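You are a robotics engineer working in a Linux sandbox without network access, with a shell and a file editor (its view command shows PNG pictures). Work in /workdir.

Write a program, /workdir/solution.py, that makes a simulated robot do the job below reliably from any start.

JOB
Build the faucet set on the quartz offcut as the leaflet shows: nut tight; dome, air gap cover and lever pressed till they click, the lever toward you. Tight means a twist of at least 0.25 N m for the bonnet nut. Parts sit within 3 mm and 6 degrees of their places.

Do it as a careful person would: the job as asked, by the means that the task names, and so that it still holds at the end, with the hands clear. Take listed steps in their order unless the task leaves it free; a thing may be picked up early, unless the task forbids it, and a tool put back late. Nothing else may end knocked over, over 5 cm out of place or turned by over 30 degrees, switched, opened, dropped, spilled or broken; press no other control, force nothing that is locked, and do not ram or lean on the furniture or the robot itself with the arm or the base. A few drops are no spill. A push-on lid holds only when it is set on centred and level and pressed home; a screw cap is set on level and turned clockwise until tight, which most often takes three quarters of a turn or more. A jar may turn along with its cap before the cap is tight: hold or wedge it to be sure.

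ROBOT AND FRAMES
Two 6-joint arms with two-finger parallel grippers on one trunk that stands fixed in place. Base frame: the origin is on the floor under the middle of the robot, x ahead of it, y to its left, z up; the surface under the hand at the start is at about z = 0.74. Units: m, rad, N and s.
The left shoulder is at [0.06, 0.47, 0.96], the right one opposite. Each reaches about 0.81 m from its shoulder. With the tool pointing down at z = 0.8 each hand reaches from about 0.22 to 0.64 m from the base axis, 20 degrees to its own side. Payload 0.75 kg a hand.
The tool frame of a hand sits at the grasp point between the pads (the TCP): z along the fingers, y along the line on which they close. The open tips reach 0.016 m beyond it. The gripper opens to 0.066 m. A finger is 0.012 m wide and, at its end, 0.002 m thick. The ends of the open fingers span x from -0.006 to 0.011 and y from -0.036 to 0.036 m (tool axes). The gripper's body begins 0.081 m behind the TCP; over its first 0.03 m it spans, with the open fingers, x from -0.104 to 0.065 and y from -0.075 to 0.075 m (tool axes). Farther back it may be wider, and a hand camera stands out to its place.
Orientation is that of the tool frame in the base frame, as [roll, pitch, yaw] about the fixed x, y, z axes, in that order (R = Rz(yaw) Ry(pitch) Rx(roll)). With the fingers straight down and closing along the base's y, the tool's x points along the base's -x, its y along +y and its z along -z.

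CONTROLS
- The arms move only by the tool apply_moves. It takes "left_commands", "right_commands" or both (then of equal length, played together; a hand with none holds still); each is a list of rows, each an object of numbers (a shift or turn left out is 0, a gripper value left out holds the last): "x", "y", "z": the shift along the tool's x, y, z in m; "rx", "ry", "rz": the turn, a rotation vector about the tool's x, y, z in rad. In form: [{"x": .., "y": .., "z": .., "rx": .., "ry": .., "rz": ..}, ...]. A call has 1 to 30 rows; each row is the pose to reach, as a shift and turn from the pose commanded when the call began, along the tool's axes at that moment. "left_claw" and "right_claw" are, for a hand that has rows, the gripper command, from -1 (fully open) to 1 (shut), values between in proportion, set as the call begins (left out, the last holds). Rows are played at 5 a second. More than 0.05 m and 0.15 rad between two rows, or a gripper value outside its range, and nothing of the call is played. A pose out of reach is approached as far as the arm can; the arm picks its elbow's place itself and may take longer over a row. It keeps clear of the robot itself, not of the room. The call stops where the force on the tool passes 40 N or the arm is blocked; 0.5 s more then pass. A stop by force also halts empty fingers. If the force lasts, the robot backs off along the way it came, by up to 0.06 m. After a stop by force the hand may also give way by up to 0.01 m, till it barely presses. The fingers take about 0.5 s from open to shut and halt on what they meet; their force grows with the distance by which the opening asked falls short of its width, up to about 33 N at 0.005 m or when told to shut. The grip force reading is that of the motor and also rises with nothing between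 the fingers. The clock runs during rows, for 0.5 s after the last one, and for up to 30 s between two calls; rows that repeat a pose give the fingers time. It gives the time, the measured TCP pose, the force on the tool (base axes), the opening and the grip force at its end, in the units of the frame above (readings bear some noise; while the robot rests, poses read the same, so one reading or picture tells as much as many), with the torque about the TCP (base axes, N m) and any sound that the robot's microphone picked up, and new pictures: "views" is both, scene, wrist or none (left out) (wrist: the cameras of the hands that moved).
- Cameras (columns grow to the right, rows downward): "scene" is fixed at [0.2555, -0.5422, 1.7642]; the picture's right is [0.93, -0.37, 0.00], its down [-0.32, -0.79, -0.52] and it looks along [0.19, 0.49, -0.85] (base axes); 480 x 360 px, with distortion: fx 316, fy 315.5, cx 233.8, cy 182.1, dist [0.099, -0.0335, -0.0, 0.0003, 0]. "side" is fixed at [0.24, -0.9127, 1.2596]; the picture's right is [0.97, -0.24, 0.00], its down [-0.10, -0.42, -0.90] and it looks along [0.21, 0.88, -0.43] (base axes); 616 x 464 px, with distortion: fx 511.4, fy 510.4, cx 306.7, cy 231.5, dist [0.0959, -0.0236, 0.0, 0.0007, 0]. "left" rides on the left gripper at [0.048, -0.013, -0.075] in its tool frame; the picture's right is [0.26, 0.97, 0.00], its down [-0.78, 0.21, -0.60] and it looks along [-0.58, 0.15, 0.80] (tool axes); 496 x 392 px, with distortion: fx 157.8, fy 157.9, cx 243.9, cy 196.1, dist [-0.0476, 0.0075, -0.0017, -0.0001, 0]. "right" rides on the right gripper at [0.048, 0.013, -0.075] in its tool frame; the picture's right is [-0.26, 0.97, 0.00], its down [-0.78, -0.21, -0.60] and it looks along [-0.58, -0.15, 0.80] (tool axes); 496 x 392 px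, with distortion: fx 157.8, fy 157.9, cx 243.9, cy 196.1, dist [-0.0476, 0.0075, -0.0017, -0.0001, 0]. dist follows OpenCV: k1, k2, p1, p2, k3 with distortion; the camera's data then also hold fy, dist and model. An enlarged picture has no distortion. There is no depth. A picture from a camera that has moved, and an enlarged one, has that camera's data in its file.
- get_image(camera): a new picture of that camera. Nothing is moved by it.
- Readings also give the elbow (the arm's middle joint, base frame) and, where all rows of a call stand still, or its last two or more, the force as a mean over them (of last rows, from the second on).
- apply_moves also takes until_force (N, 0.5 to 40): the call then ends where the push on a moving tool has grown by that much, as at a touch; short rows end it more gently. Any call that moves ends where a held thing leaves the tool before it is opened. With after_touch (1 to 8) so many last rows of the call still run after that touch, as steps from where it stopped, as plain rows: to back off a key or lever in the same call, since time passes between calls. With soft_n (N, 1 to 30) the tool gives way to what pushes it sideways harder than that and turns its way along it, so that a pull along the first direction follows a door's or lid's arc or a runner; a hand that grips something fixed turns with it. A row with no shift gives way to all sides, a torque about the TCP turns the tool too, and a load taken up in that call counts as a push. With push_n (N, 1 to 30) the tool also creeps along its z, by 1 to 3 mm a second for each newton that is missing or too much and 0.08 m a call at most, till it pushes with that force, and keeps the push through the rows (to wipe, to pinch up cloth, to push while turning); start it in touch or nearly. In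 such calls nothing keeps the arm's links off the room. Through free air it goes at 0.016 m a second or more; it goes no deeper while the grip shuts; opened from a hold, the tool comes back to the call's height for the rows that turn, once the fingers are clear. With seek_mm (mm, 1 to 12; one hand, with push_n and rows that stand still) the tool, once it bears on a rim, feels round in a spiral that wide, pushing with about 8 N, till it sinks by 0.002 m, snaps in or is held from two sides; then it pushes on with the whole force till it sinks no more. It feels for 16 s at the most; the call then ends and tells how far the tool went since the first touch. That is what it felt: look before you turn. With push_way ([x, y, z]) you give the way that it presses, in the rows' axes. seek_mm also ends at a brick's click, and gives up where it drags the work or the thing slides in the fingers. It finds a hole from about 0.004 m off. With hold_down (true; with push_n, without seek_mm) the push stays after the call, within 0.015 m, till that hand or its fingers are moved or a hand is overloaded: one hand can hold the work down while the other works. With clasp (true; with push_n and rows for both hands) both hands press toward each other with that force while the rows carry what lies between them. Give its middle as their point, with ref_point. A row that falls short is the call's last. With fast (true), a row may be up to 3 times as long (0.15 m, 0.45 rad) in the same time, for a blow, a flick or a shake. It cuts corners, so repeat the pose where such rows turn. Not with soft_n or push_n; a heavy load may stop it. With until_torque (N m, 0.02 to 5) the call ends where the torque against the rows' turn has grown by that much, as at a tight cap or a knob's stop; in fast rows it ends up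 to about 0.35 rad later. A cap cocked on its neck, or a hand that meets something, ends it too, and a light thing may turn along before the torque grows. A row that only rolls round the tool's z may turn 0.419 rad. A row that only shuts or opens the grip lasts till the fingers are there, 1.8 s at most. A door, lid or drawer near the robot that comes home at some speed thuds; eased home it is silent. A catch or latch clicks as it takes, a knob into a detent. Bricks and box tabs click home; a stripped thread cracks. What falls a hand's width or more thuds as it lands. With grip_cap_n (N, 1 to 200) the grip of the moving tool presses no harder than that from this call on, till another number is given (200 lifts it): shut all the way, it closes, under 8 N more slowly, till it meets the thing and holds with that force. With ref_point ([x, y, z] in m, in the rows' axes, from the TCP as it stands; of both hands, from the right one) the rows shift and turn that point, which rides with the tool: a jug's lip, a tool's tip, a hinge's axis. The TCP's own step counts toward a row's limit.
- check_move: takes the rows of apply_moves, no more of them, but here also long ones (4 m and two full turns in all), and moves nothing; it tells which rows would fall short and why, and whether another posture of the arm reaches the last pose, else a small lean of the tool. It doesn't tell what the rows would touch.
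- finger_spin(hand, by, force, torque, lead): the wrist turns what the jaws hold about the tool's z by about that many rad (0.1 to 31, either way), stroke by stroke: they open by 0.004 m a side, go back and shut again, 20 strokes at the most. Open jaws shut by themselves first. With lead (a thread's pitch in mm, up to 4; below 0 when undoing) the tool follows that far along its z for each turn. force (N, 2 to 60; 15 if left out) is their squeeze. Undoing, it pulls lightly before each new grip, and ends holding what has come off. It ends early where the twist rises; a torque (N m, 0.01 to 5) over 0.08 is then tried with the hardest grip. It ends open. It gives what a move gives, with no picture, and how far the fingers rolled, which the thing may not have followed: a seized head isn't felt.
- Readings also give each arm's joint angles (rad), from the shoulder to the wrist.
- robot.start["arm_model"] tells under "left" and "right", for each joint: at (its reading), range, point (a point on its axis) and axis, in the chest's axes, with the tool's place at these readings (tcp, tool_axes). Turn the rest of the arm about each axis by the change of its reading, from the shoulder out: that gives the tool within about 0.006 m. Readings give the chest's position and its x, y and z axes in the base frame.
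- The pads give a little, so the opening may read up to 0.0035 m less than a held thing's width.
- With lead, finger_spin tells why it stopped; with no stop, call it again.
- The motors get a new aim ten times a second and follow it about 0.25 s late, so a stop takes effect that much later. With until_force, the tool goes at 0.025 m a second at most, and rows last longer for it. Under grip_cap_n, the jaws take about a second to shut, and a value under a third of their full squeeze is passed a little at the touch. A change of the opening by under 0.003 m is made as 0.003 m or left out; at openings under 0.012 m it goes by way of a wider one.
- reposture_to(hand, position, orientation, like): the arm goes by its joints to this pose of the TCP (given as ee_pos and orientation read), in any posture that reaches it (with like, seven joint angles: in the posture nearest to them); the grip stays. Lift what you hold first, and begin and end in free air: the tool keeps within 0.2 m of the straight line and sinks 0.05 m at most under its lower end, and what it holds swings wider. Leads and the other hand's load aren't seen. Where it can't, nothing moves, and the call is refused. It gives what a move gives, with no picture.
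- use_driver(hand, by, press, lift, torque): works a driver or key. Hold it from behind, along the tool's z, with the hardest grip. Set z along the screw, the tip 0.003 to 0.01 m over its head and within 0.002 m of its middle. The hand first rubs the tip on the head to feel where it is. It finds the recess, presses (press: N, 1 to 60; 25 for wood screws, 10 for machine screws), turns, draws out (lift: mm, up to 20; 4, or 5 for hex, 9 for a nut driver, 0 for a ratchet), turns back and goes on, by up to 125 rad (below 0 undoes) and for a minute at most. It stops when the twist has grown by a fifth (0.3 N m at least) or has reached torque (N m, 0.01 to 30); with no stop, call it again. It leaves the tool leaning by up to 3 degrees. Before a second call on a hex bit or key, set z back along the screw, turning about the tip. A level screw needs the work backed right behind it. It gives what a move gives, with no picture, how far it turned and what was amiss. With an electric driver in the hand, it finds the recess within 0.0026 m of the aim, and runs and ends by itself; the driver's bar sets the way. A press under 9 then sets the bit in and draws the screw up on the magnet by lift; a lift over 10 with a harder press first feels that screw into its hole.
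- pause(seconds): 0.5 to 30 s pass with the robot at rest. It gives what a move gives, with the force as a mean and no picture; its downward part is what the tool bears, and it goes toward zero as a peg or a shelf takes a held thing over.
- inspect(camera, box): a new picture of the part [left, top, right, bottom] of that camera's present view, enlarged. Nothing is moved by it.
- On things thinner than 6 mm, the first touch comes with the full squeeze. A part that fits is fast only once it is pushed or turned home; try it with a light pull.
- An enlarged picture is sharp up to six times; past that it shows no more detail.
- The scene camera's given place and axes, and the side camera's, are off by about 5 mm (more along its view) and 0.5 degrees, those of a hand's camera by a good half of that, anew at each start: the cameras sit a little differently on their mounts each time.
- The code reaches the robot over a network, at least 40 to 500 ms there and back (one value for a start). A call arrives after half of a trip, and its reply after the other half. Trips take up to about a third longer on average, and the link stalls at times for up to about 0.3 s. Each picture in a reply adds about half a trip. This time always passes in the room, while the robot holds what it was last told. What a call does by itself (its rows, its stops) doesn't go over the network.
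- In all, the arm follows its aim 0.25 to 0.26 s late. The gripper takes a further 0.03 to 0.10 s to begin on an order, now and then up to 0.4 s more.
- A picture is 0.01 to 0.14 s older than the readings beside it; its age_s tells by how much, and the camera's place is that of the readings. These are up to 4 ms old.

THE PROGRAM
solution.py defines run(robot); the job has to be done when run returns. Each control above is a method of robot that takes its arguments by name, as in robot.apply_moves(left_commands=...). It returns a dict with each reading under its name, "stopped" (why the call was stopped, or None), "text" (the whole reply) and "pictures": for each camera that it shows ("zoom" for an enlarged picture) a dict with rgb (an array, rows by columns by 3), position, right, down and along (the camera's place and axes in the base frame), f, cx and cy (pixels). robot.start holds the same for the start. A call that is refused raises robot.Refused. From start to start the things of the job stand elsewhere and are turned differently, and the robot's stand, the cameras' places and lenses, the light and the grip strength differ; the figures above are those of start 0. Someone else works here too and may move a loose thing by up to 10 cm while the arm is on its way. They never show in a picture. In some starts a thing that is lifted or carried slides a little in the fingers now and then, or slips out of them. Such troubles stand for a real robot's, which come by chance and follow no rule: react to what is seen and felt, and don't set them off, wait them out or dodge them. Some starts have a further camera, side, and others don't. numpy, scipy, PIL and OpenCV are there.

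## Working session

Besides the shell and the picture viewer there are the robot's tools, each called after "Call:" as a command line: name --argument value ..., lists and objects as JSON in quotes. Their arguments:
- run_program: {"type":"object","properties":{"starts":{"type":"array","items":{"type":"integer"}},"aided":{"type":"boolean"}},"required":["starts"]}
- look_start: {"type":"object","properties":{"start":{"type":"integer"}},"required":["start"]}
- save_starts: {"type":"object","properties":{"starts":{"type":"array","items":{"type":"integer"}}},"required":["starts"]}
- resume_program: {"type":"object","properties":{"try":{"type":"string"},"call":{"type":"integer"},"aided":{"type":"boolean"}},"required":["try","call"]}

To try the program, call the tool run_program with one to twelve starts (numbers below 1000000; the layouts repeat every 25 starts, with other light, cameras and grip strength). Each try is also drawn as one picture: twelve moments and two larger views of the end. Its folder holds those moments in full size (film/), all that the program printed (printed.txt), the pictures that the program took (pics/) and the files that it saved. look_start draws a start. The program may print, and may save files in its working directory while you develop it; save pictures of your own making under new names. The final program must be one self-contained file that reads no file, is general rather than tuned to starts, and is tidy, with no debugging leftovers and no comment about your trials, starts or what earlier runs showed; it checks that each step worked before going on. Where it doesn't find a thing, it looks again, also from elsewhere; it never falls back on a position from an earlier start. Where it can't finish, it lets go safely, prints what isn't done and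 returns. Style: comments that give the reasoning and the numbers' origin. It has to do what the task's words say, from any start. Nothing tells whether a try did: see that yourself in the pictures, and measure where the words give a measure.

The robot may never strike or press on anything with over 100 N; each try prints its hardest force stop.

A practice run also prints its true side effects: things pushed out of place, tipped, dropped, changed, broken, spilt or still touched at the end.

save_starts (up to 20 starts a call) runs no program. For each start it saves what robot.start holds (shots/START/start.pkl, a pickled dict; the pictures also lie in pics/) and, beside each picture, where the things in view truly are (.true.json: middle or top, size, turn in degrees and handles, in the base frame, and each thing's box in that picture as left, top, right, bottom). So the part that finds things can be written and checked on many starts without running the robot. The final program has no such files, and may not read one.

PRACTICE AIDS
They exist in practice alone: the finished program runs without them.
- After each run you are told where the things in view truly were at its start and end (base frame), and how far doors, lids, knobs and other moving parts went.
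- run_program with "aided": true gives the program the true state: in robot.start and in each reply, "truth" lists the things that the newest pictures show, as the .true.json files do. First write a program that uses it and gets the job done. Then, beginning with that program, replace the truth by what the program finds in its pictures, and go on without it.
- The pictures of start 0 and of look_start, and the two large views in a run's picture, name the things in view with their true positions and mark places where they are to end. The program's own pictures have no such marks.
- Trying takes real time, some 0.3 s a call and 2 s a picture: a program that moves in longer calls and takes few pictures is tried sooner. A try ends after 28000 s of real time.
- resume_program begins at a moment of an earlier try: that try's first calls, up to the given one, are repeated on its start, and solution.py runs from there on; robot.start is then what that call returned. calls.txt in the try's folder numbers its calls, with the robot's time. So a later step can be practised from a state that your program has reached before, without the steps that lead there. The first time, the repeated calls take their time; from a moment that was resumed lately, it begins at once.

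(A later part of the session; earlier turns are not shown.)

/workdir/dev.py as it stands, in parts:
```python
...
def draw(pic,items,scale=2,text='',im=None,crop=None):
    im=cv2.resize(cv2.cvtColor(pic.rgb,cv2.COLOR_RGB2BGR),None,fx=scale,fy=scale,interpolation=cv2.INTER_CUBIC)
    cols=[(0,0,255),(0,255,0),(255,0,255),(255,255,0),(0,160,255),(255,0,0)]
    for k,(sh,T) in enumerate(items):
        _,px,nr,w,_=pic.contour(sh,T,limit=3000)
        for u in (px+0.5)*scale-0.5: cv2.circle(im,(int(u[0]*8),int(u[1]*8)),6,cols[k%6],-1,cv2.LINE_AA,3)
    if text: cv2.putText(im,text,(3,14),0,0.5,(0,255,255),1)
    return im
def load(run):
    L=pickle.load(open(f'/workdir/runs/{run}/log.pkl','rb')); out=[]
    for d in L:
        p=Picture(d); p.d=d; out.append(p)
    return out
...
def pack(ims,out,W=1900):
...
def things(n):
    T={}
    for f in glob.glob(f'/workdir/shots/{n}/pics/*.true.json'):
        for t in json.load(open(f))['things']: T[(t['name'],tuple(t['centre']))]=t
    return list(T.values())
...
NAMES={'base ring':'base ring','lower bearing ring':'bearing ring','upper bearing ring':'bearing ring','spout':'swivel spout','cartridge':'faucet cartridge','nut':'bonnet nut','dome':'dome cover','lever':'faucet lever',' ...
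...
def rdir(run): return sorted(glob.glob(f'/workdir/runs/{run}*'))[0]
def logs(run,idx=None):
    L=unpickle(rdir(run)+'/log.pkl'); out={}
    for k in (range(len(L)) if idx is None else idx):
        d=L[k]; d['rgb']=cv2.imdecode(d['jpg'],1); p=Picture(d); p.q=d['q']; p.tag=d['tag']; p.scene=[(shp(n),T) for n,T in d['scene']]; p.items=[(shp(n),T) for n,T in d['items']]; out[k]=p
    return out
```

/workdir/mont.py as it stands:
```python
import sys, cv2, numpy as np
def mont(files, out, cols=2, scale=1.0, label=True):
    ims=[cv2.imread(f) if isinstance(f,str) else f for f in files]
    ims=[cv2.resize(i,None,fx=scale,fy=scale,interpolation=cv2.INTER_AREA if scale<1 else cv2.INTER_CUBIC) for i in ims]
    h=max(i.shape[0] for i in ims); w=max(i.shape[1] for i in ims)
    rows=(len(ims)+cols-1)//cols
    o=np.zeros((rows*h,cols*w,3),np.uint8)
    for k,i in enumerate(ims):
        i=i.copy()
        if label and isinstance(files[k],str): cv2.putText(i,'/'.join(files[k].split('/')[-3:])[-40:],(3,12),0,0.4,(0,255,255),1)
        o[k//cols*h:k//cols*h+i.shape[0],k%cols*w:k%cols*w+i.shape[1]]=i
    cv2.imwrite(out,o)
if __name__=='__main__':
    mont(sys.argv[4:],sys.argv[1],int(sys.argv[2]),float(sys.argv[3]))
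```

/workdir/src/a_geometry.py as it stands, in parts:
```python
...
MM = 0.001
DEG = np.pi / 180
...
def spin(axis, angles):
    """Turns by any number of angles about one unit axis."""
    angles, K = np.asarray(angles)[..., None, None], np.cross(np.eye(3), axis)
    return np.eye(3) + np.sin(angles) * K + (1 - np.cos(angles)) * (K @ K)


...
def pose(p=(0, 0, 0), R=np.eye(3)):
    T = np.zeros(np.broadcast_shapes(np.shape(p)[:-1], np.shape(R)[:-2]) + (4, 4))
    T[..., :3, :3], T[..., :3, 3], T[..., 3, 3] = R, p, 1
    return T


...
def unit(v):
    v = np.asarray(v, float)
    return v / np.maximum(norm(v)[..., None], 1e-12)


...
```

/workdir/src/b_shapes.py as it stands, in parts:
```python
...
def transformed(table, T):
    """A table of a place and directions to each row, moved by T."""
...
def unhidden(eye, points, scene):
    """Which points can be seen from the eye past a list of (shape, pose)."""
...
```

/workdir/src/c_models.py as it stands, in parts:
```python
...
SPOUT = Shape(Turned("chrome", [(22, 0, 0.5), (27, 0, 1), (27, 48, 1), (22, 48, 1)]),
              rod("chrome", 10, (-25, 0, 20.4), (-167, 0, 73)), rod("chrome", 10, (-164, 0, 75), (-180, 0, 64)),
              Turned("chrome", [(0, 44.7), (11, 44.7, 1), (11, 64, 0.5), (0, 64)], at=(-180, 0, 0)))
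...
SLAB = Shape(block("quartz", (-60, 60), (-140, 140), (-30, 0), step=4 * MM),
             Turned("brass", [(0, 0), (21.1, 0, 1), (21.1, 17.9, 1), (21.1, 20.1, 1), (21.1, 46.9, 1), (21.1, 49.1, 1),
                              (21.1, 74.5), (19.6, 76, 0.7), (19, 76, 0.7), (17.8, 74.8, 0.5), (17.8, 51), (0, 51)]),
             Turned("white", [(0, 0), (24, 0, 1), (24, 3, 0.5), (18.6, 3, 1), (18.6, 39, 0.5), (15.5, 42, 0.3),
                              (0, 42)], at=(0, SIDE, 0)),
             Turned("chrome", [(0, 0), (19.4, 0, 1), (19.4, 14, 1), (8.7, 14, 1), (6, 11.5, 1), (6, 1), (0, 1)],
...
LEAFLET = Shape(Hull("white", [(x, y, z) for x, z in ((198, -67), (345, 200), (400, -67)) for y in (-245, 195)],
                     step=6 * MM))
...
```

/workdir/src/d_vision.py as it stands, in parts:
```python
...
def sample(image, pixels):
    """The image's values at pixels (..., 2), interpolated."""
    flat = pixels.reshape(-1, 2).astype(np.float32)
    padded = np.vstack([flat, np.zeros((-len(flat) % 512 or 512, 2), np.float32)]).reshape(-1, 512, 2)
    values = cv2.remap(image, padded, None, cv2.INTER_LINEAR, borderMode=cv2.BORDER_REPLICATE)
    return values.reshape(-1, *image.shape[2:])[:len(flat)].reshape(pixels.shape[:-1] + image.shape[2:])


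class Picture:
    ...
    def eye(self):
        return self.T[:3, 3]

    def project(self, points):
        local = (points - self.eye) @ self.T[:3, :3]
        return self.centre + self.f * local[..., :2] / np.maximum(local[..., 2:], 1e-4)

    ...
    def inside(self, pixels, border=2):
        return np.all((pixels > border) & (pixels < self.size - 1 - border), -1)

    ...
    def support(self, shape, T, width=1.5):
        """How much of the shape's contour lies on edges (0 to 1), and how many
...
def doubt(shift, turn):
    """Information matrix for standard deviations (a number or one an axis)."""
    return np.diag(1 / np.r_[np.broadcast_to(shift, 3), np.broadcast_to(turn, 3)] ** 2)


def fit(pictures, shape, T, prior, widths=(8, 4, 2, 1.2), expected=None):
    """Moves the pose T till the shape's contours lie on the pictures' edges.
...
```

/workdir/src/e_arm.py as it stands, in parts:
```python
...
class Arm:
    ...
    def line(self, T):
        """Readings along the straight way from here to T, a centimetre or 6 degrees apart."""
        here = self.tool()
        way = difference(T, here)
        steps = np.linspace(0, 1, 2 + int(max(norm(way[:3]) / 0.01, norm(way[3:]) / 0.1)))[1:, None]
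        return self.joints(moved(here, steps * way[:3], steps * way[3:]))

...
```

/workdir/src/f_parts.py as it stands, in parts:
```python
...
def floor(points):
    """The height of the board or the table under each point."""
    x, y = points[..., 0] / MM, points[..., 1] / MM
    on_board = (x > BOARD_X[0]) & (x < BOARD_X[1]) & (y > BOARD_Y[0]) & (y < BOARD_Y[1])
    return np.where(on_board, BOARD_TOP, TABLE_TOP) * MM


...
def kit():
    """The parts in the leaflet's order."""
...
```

View /workdir/v/a.png

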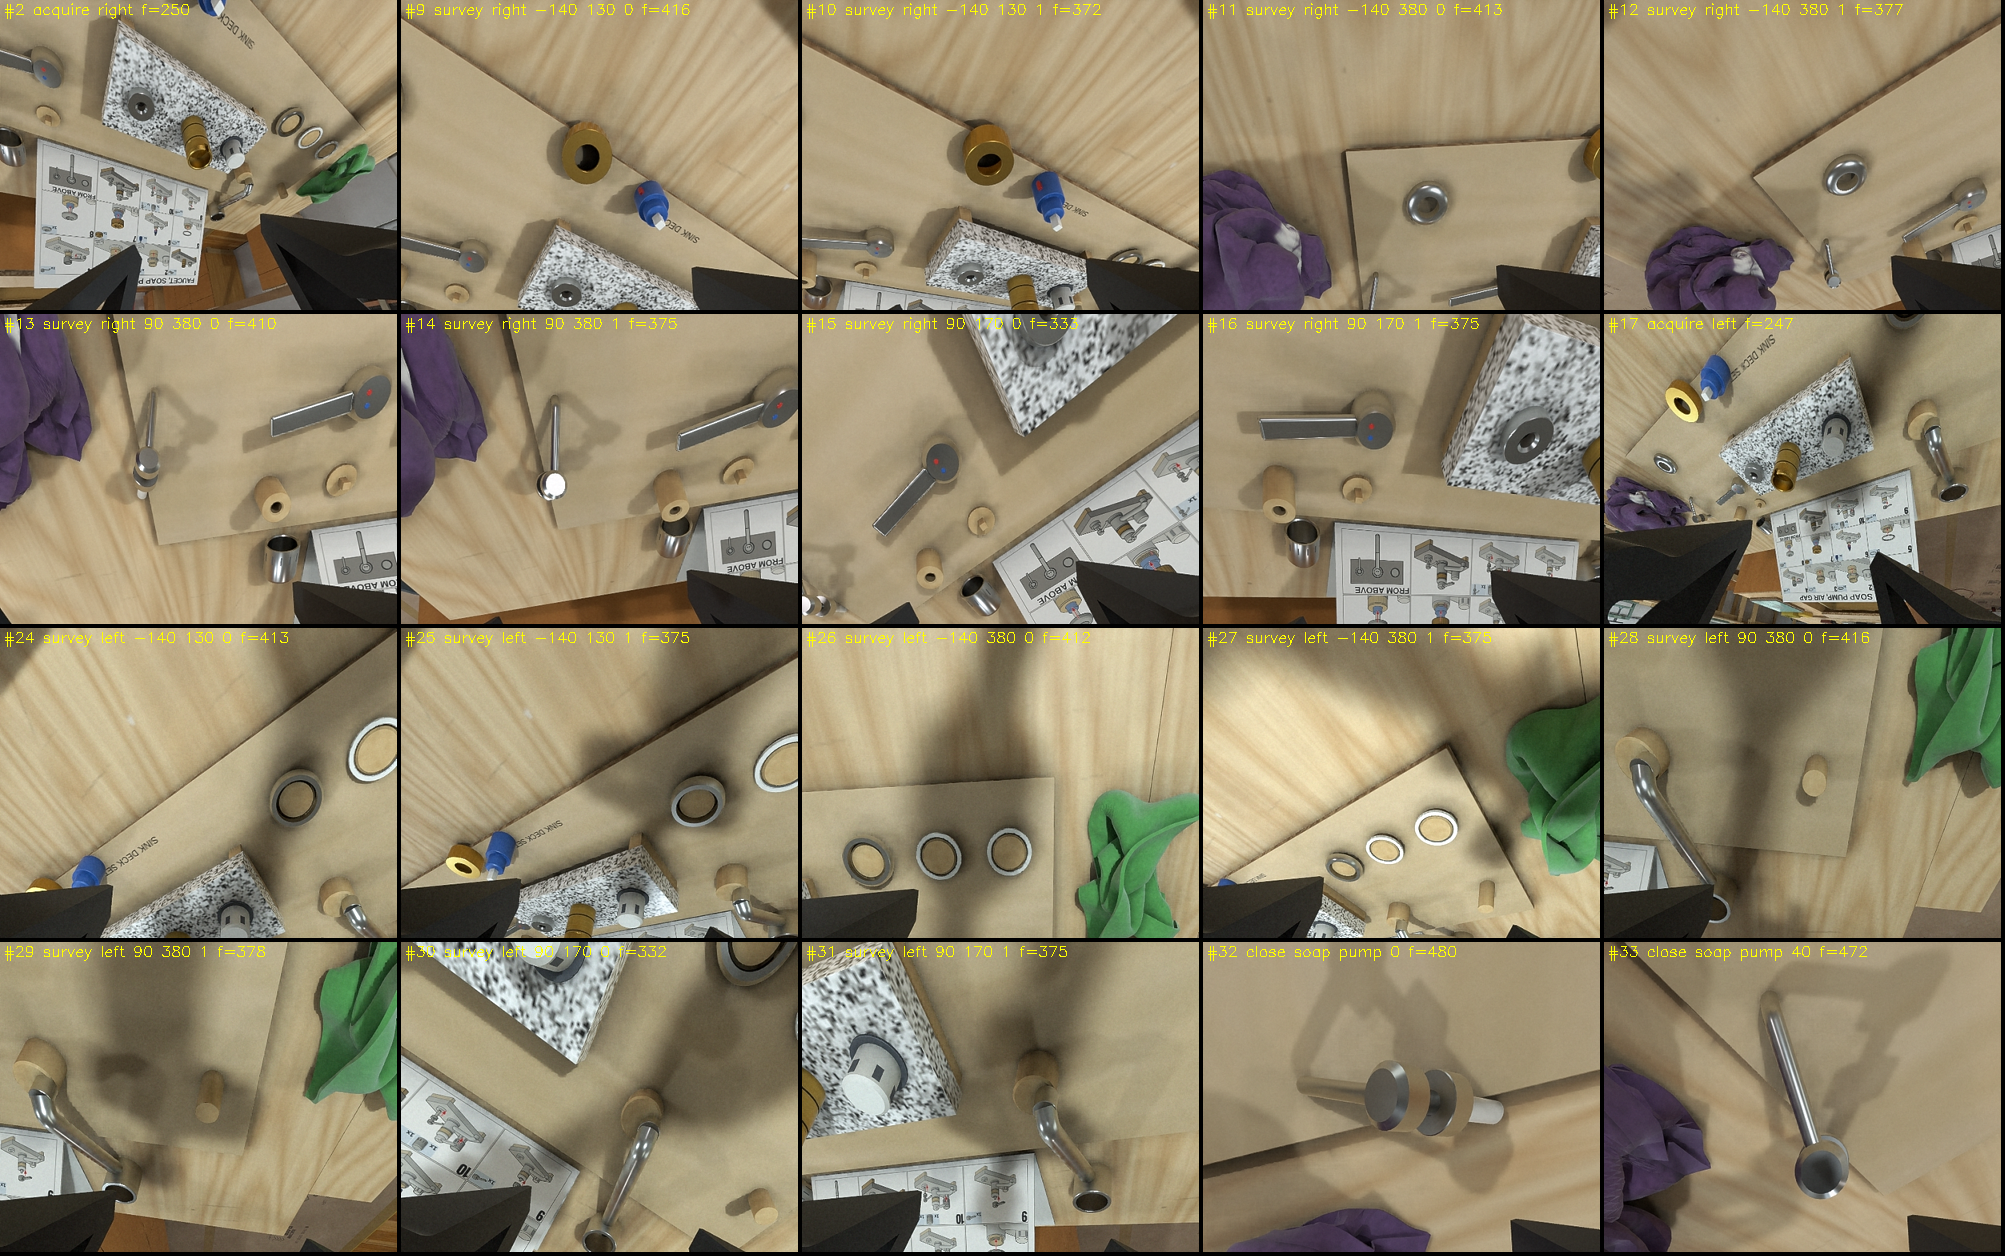

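```bash
cd /workdir; cat > t2.py <<'E'
from dev import *
ims=[]
for run,idx in (('014_start100',(9,13,26,28)),('014_start104',(10,14,27,29)),('014_start110',(11,13,26,29)),('014_start119',(12,15,24,28))):
    L=logs(run,idx)
    for k,p in L.items():
        t=p.tones; med=np.median(t.reshape(-1,3),0); d=t-med
        print(run,k,med)
        v=np.stack([np.clip(128-d[...,1]*300,0,255),np.clip(128+d[...,2]*600,0,255),np.clip(128+d[...,1]*300,0,255)],-1).astype(np.uint8)
        ims+= [cv2.resize(draw(p,[],1,p.tag),None,fx=.5,fy=.5,interpolation=cv2.INTER_AREA),cv2.resize(v,None,fx=.5,fy=.5,interpolation=cv2.INTER_AREA)]
pack(ims,'v/a.png',2020)
E
timeout 100 python t2.py
```

```text
014_start100 9 [4.965 0.249 0.073]
014_start100 13 [5.018 0.242 0.071]
014_start100 26 [4.998 0.344 0.058]
014_start100 28 [4.945 0.337 0.06 ]
014_start104 10 [4.98 0.24 0.07]
014_start104 14 [4.858 0.234 0.067]
014_start104 27 [4.971 0.258 0.074]
014_start104 29 [4.919 0.257 0.073]
014_start110 11 [5.014 0.355 0.037]
014_start110 13 [5.064 0.352 0.047]
014_start110 26 [5.122 0.397 0.055]
014_start110 29 [5.034 0.428 0.06 ]
014_start119 12 [5.051 0.356 0.067]
014_start119 15 [5.019 0.326 0.063]
014_start119 24 [5.022 0.208 0.045]
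014_start119 28 [4.862 0.215 0.055]
```

View /workdir/v/a.png

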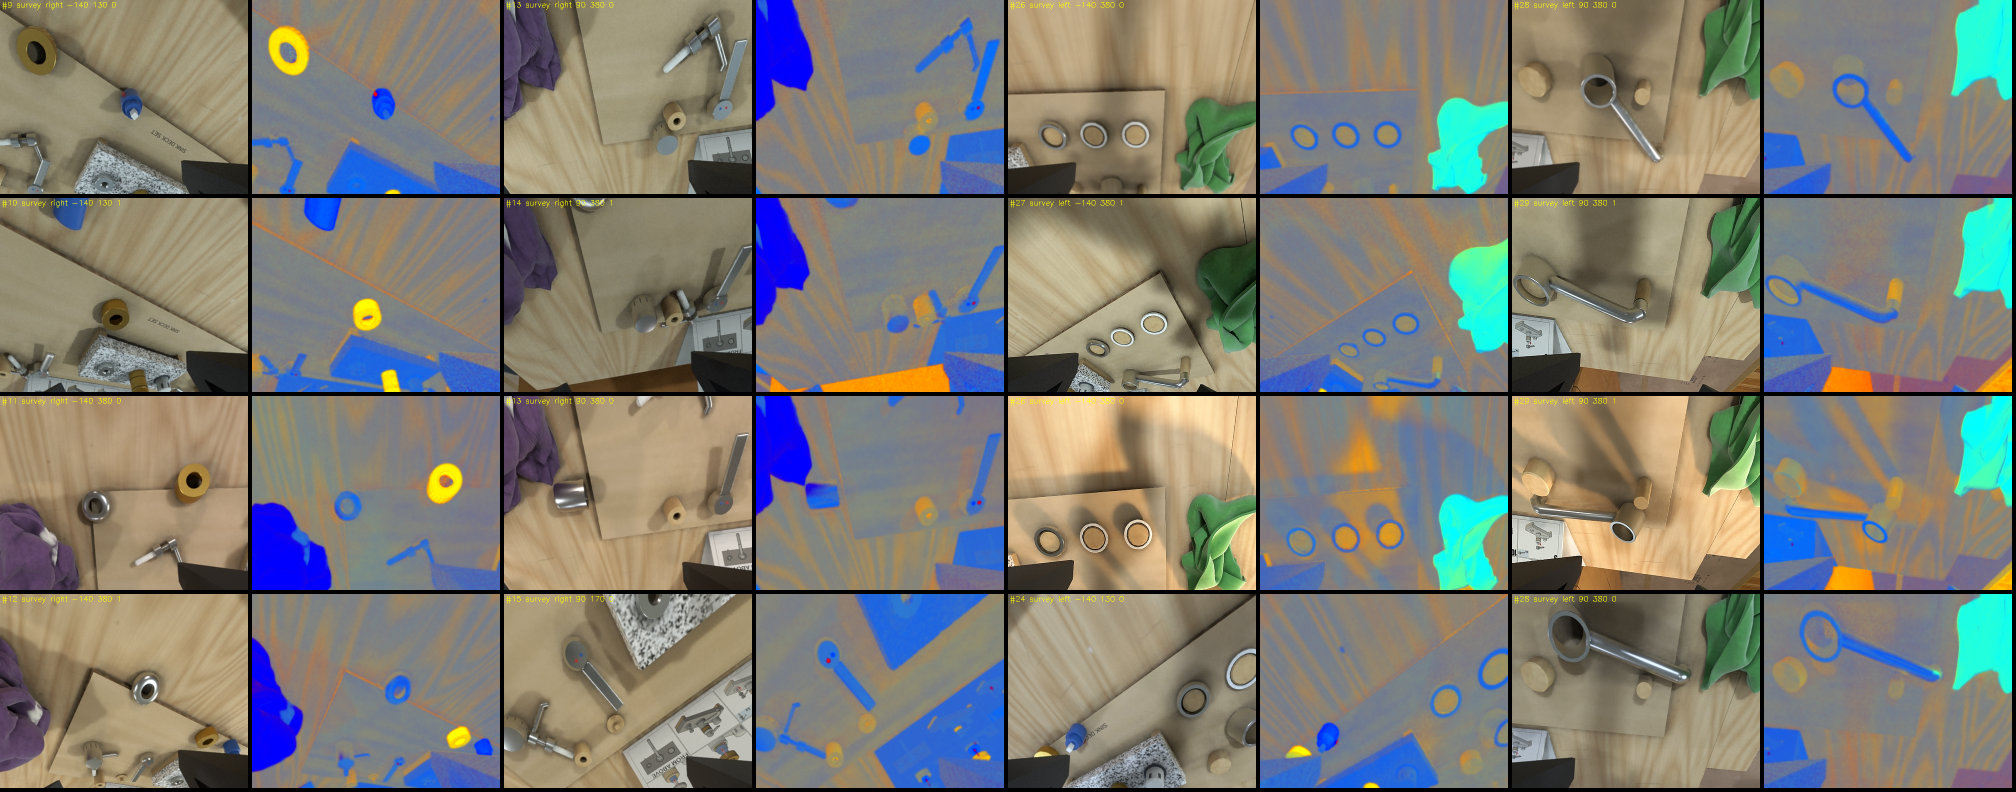

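```bash
cd /workdir; cat > t2.py <<'E'
from dev import *
ims=[]
for run in ('014_start100','014_start108'):
    L=logs(run); im=None; acc=0; n=0
    xs=np.arange(-420,480,2.); ys=np.arange(760,-760,-2.)
    P=np.stack(np.broadcast_arrays(xs[:,None],ys[None,:],-67.5),-1)[::-1]*MM
    for k,p in L.items():
        if 'survey' in p.tag or 'calib' in p.tag and k not in (3,4,18,19):
            u=p.project(P); ok=p.inside(u)&((P-p.eye)@p.T[:3,2]>0.05); c=sample(p.rgb,u).astype(float); ok&=c.max(-1)>50
            acc=acc+c*ok[...,None]; n=n+ok
    im=cv2.cvtColor((acc/np.maximum(n,1)[...,None]).astype(np.uint8),cv2.COLOR_RGB2BGR)
    for x in range(-400,480,100): r=int((xs[-1]-x)/2); cv2.line(im,(0,r),(30,r),(0,0,255)); cv2.putText(im,str(x),(32,r+4),0,0.4,(0,255,255))
    for y in range(-700,760,100): c=int((760-y)/2); cv2.line(im,(c,0),(c,20),(0,0,255)); cv2.putText(im,str(y),(c-10,32),0,0.4,(0,255,255))
    ims.append(im)
    for k in (5,6,7,8,20,21,22,23):
        if 'calib' in L[k].tag: ims.append(draw(L[k],[(LEAFLET,np.eye(4))],0.6,L[k].tag))
pack(ims,'v/a.png',2020)
E
timeout 100 python t2.py
```

```text
(no output)
```

View /workdir/v/a.png

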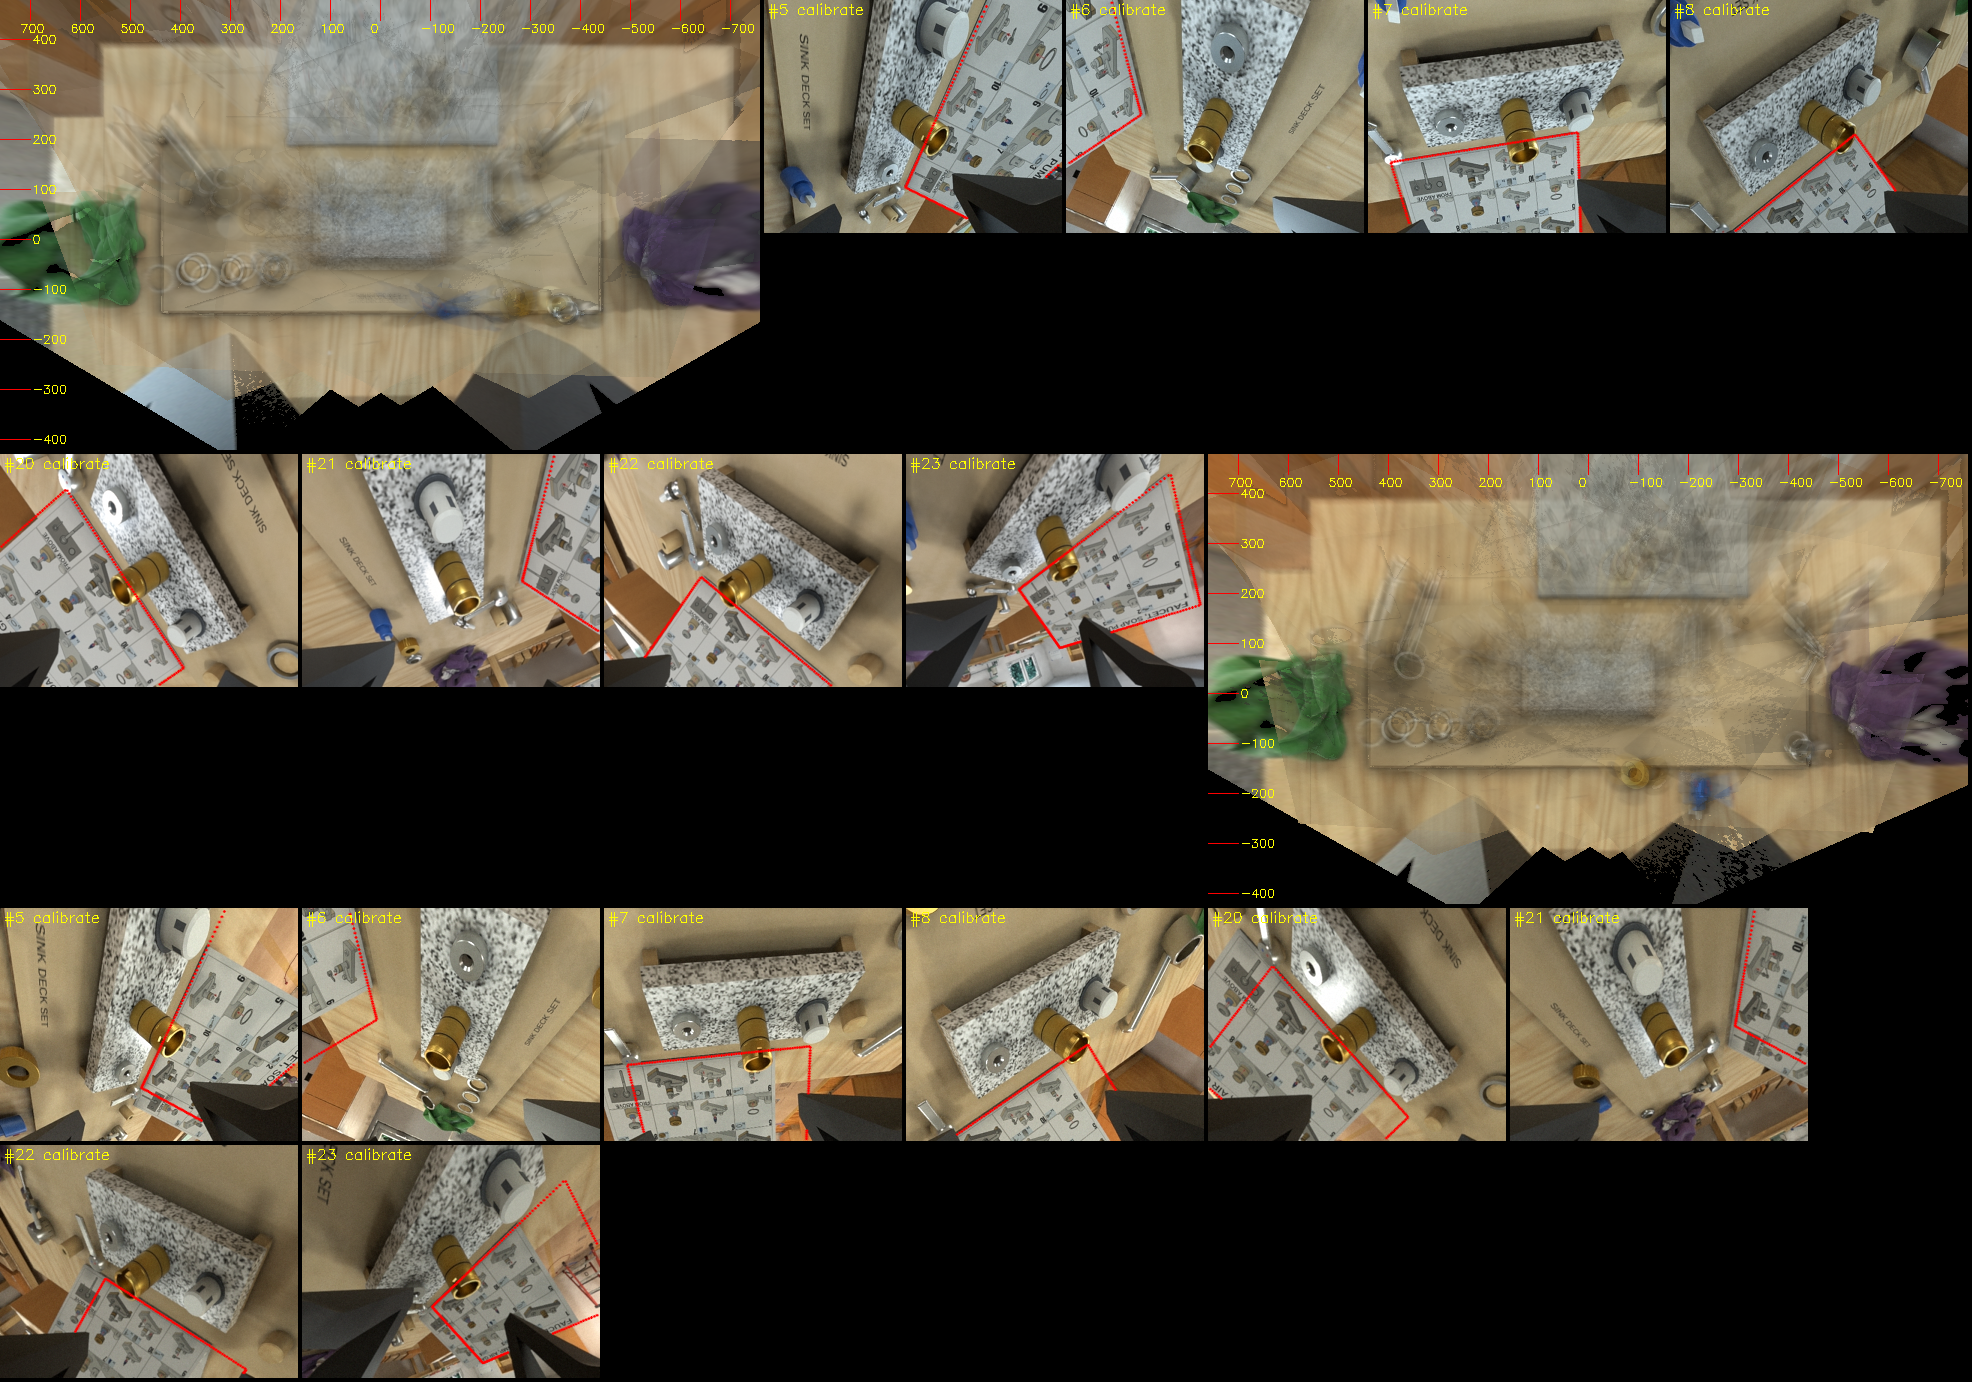

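```bash
cd /workdir; cat >> dev.py <<'E'
def slab_of(n):
    th=things(n%25); return np.array([t for t in th if t['name']=='quartz offcut'][0]['centre'])-[0,0,.0095]
RUNS=sorted(r.split('/')[-1] for r in glob.glob('/workdir/runs/014_*'))
def runstart(run): return int(run.split('start')[-1])
def truths(run):
    st=pickle.load(open(rdir(run)+'/cp_survey.pkl','rb'))['start']; th=st['truth']; S=slab_of(runstart(run)); out={}
    for name,tn in NAMES.items():
        c=sorted([t for t in th if t['name']==tn],key=lambda t:t['centre'][1]); t=dict(c[-1 if name.startswith('upper') else 0]); t['c']=np.array(t['centre'])-S; out[name]=t
    return out
E
cat > t2.py <<'E'
from dev import *
parts=kit(); rows=[]
for run in RUNS:
    L=logs(run); tr=truths(run)
    for k,p in L.items():
        if 'survey' not in p.tag: continue
        t=p.tones.reshape(-1,3); wood=np.median(t[(t[:,1]>0.12)&(t[:,1]<0.6)&(t[:,0]>4)],0)
        p.scene+= [(SLAB,np.eye(4))]
        for part in parts[:9]:
            if tr[part.name]['tilt']>3 : continue
            R=spin(Z,(tr[part.name]['yaw']+90)*DEG); T=pose(tr[part.name]['c']-R@part.shape.middle,R)
            if part.shape is SPOUT: continue
            if not p.inside(p.project(T[:3,3]),40): continue
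            T,_=fit([p],part.shape,T,doubt(.003,.02),(3,2,1.2))
            if p.support(part.shape,T)[0]<0.3: continue
            sk=transformed(part.shape.skin,T); v=unit(sk[:,:3]-p.eye); c=(v*sk[:,3:]).sum(1); ok=c<-0.3
            ok[ok]=unhidden(p.eye,sk[ok,:3]+0.3*MM*sk[ok,3:],p.scene+[(part.shape,T)]); u=p.project(sk[:,:3]); ok&=p.inside(u)
            refl=(v-2*c[:,None]*sk[:,3:])[:,2]; d=sample(p.tones,u)-wood
            for m,r,dd in zip(part.shape.materials[ok],refl[ok],d[ok]): rows.append((part.name,m,r,*dd))
import collections
G=collections.defaultdict(list)
for n,m,r,*d in rows: G[(m,n,int(np.floor(r*2.5)) if m=='chrome' else 0)].append(d)
for k in sorted(G):
    a=np.array(G[k])
    if len(a)>100: print(k,len(a),*[np.percentile(a[:,i],[10,50,90]).round(2) for i in range(3)])
E
timeout 300 python t2.py
```

```text
(np.str_('blue'), 'cartridge', 0) 13184 [-0.82 -0.63 -0.43] [-1.31 -1.09 -0.73] [-0.14 -0.11 -0.09]
(np.str_('brass'), 'nut', 0) 14845 [-0.85 -0.62 -0.25] [0.36 0.56 0.9 ] [0.11 0.17 0.23]
(np.str_('chrome'), 'air gap cover', -3) 2366 [-0.56 -0.37 -0.08] [-0.02  0.03  0.09] [-0.    0.01  0.02]
(np.str_('chrome'), 'air gap cover', -2) 3848 [-0.54 -0.36 -0.11] [-0.09  0.02  0.09] [-0.02  0.01  0.02]
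(np.str_('chrome'), 'air gap cover', -1) 629 [-0.5  -0.31 -0.09] [-0.21 -0.05  0.03] [-0.04 -0.01  0.01]
(np.str_('chrome'), 'air gap cover', 0) 160 [-0.59 -0.39 -0.01] [-0.29 -0.16 -0.03] [-0.09 -0.03 -0.  ]
(np.str_('chrome'), 'air gap cover', 1) 2430 [-0.28 -0.08  0.48] [-0.37 -0.3  -0.21] [-0.07 -0.04 -0.03]
(np.str_('chrome'), 'air gap cover', 2) 2005 [-0.44 -0.28 -0.08] [-0.35 -0.29 -0.21] [-0.04 -0.03 -0.02]
(np.str_('chrome'), 'base ring', -3) 2228 [-1.19 -0.76 -0.36] [-0.05  0.03  0.12] [-0.01  0.01  0.03]
(np.str_('chrome'), 'base ring', -2) 5179 [-1.08 -0.52 -0.25] [-0.13 -0.    0.14] [-0.02  0.01  0.03]
(np.str_('chrome'), 'base ring', -1) 2026 [-0.54 -0.36 -0.22] [-0.19 -0.07  0.02] [-0.02 -0.01  0.01]
(np.str_('chrome'), 'base ring', 0) 657 [-0.41 -0.27  0.07] [-0.3  -0.2  -0.06] [-0.04 -0.03 -0.01]
(np.str_('chrome'), 'base ring', 1) 3818 [-0.39 -0.19  0.03] [-0.33 -0.25 -0.13] [-0.04 -0.03 -0.01]
(np.str_('chrome'), 'base ring', 2) 2878 [-0.59 -0.39 -0.19] [-0.32 -0.24 -0.19] [-0.04 -0.03 -0.02]
(np.str_('chrome'), 'dome', -3) 452 [-0.82 -0.53 -0.35] [-0.05  0.    0.06] [-0.01  0.01  0.01]
(np.str_('chrome'), 'dome', -2) 2364 [-0.77 -0.44 -0.23] [-0.18 -0.02  0.05] [-0.03 -0.    0.01]
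(np.str_('chrome'), 'dome', -1) 704 [-0.45 -0.27 -0.06] [-0.25 -0.14 -0.04] [-0.05 -0.02 -0.01]
(np.str_('chrome'), 'dome', 0) 899 [-0.45 -0.23  0.19] [-0.31 -0.22 -0.07] [-0.06 -0.04 -0.01]
(np.str_('chrome'), 'dome', 1) 2218 [-0.49 -0.19  0.25] [-0.37 -0.29 -0.19] [-0.06 -0.04 -0.03]
(np.str_('chrome'), 'dome', 2) 1655 [-0.53 -0.32  0.17] [-0.37 -0.31 -0.24] [-0.05 -0.04 -0.03]
(np.str_('chrome'), 'lever', -3) 4742 [-0.45 -0.28 -0.08] [-0.19 -0.04  0.04] [-0.03 -0.01  0.01]
(np.str_('chrome'), 'lever', -2) 7514 [-0.44 -0.21  0.06] [-0.27 -0.1   0.03] [-0.04 -0.01  0.01]
(np.str_('chrome'), 'lever', -1) 932 [-0.46 -0.29 -0.17] [-0.2  -0.02  0.05] [-0.03 -0.    0.01]
(np.str_('chrome'), 'lever', 0) 4204 [-0.35 -0.19  0.01] [-0.28 -0.25 -0.11] [-0.05 -0.03 -0.01]
(np.str_('chrome'), 'lever', 1) 16724 [-0.46 -0.22 -0.06] [-0.33 -0.26 -0.19] [-0.04 -0.03 -0.02]
(np.str_('chrome'), 'lever', 2) 9939 [-0.5  -0.28 -0.07] [-0.34 -0.27 -0.2 ] [-0.05 -0.03 -0.02]
(np.str_('red'), 'cartridge', 0) 760 [-0.87 -0.69 -0.51] [-0.36  0.13  0.54] [-0.5  -0.42 -0.19]
(np.str_('white'), 'cartridge', 0) 2260 [-0.24  0.03  0.33] [-0.57 -0.32 -0.26] [-0.09 -0.05 -0.04]
(np.str_('white'), 'lower bearing ring', 0) 5198 [-0.26  0.09  0.31] [-0.33 -0.28 -0.21] [-0.04 -0.04 -0.03]
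(np.str_('white'), 'upper bearing ring', 0) 5007 [-0.27  0.09  0.33] [-0.33 -0.29 -0.22] [-0.04 -0.04 -0.03]
```

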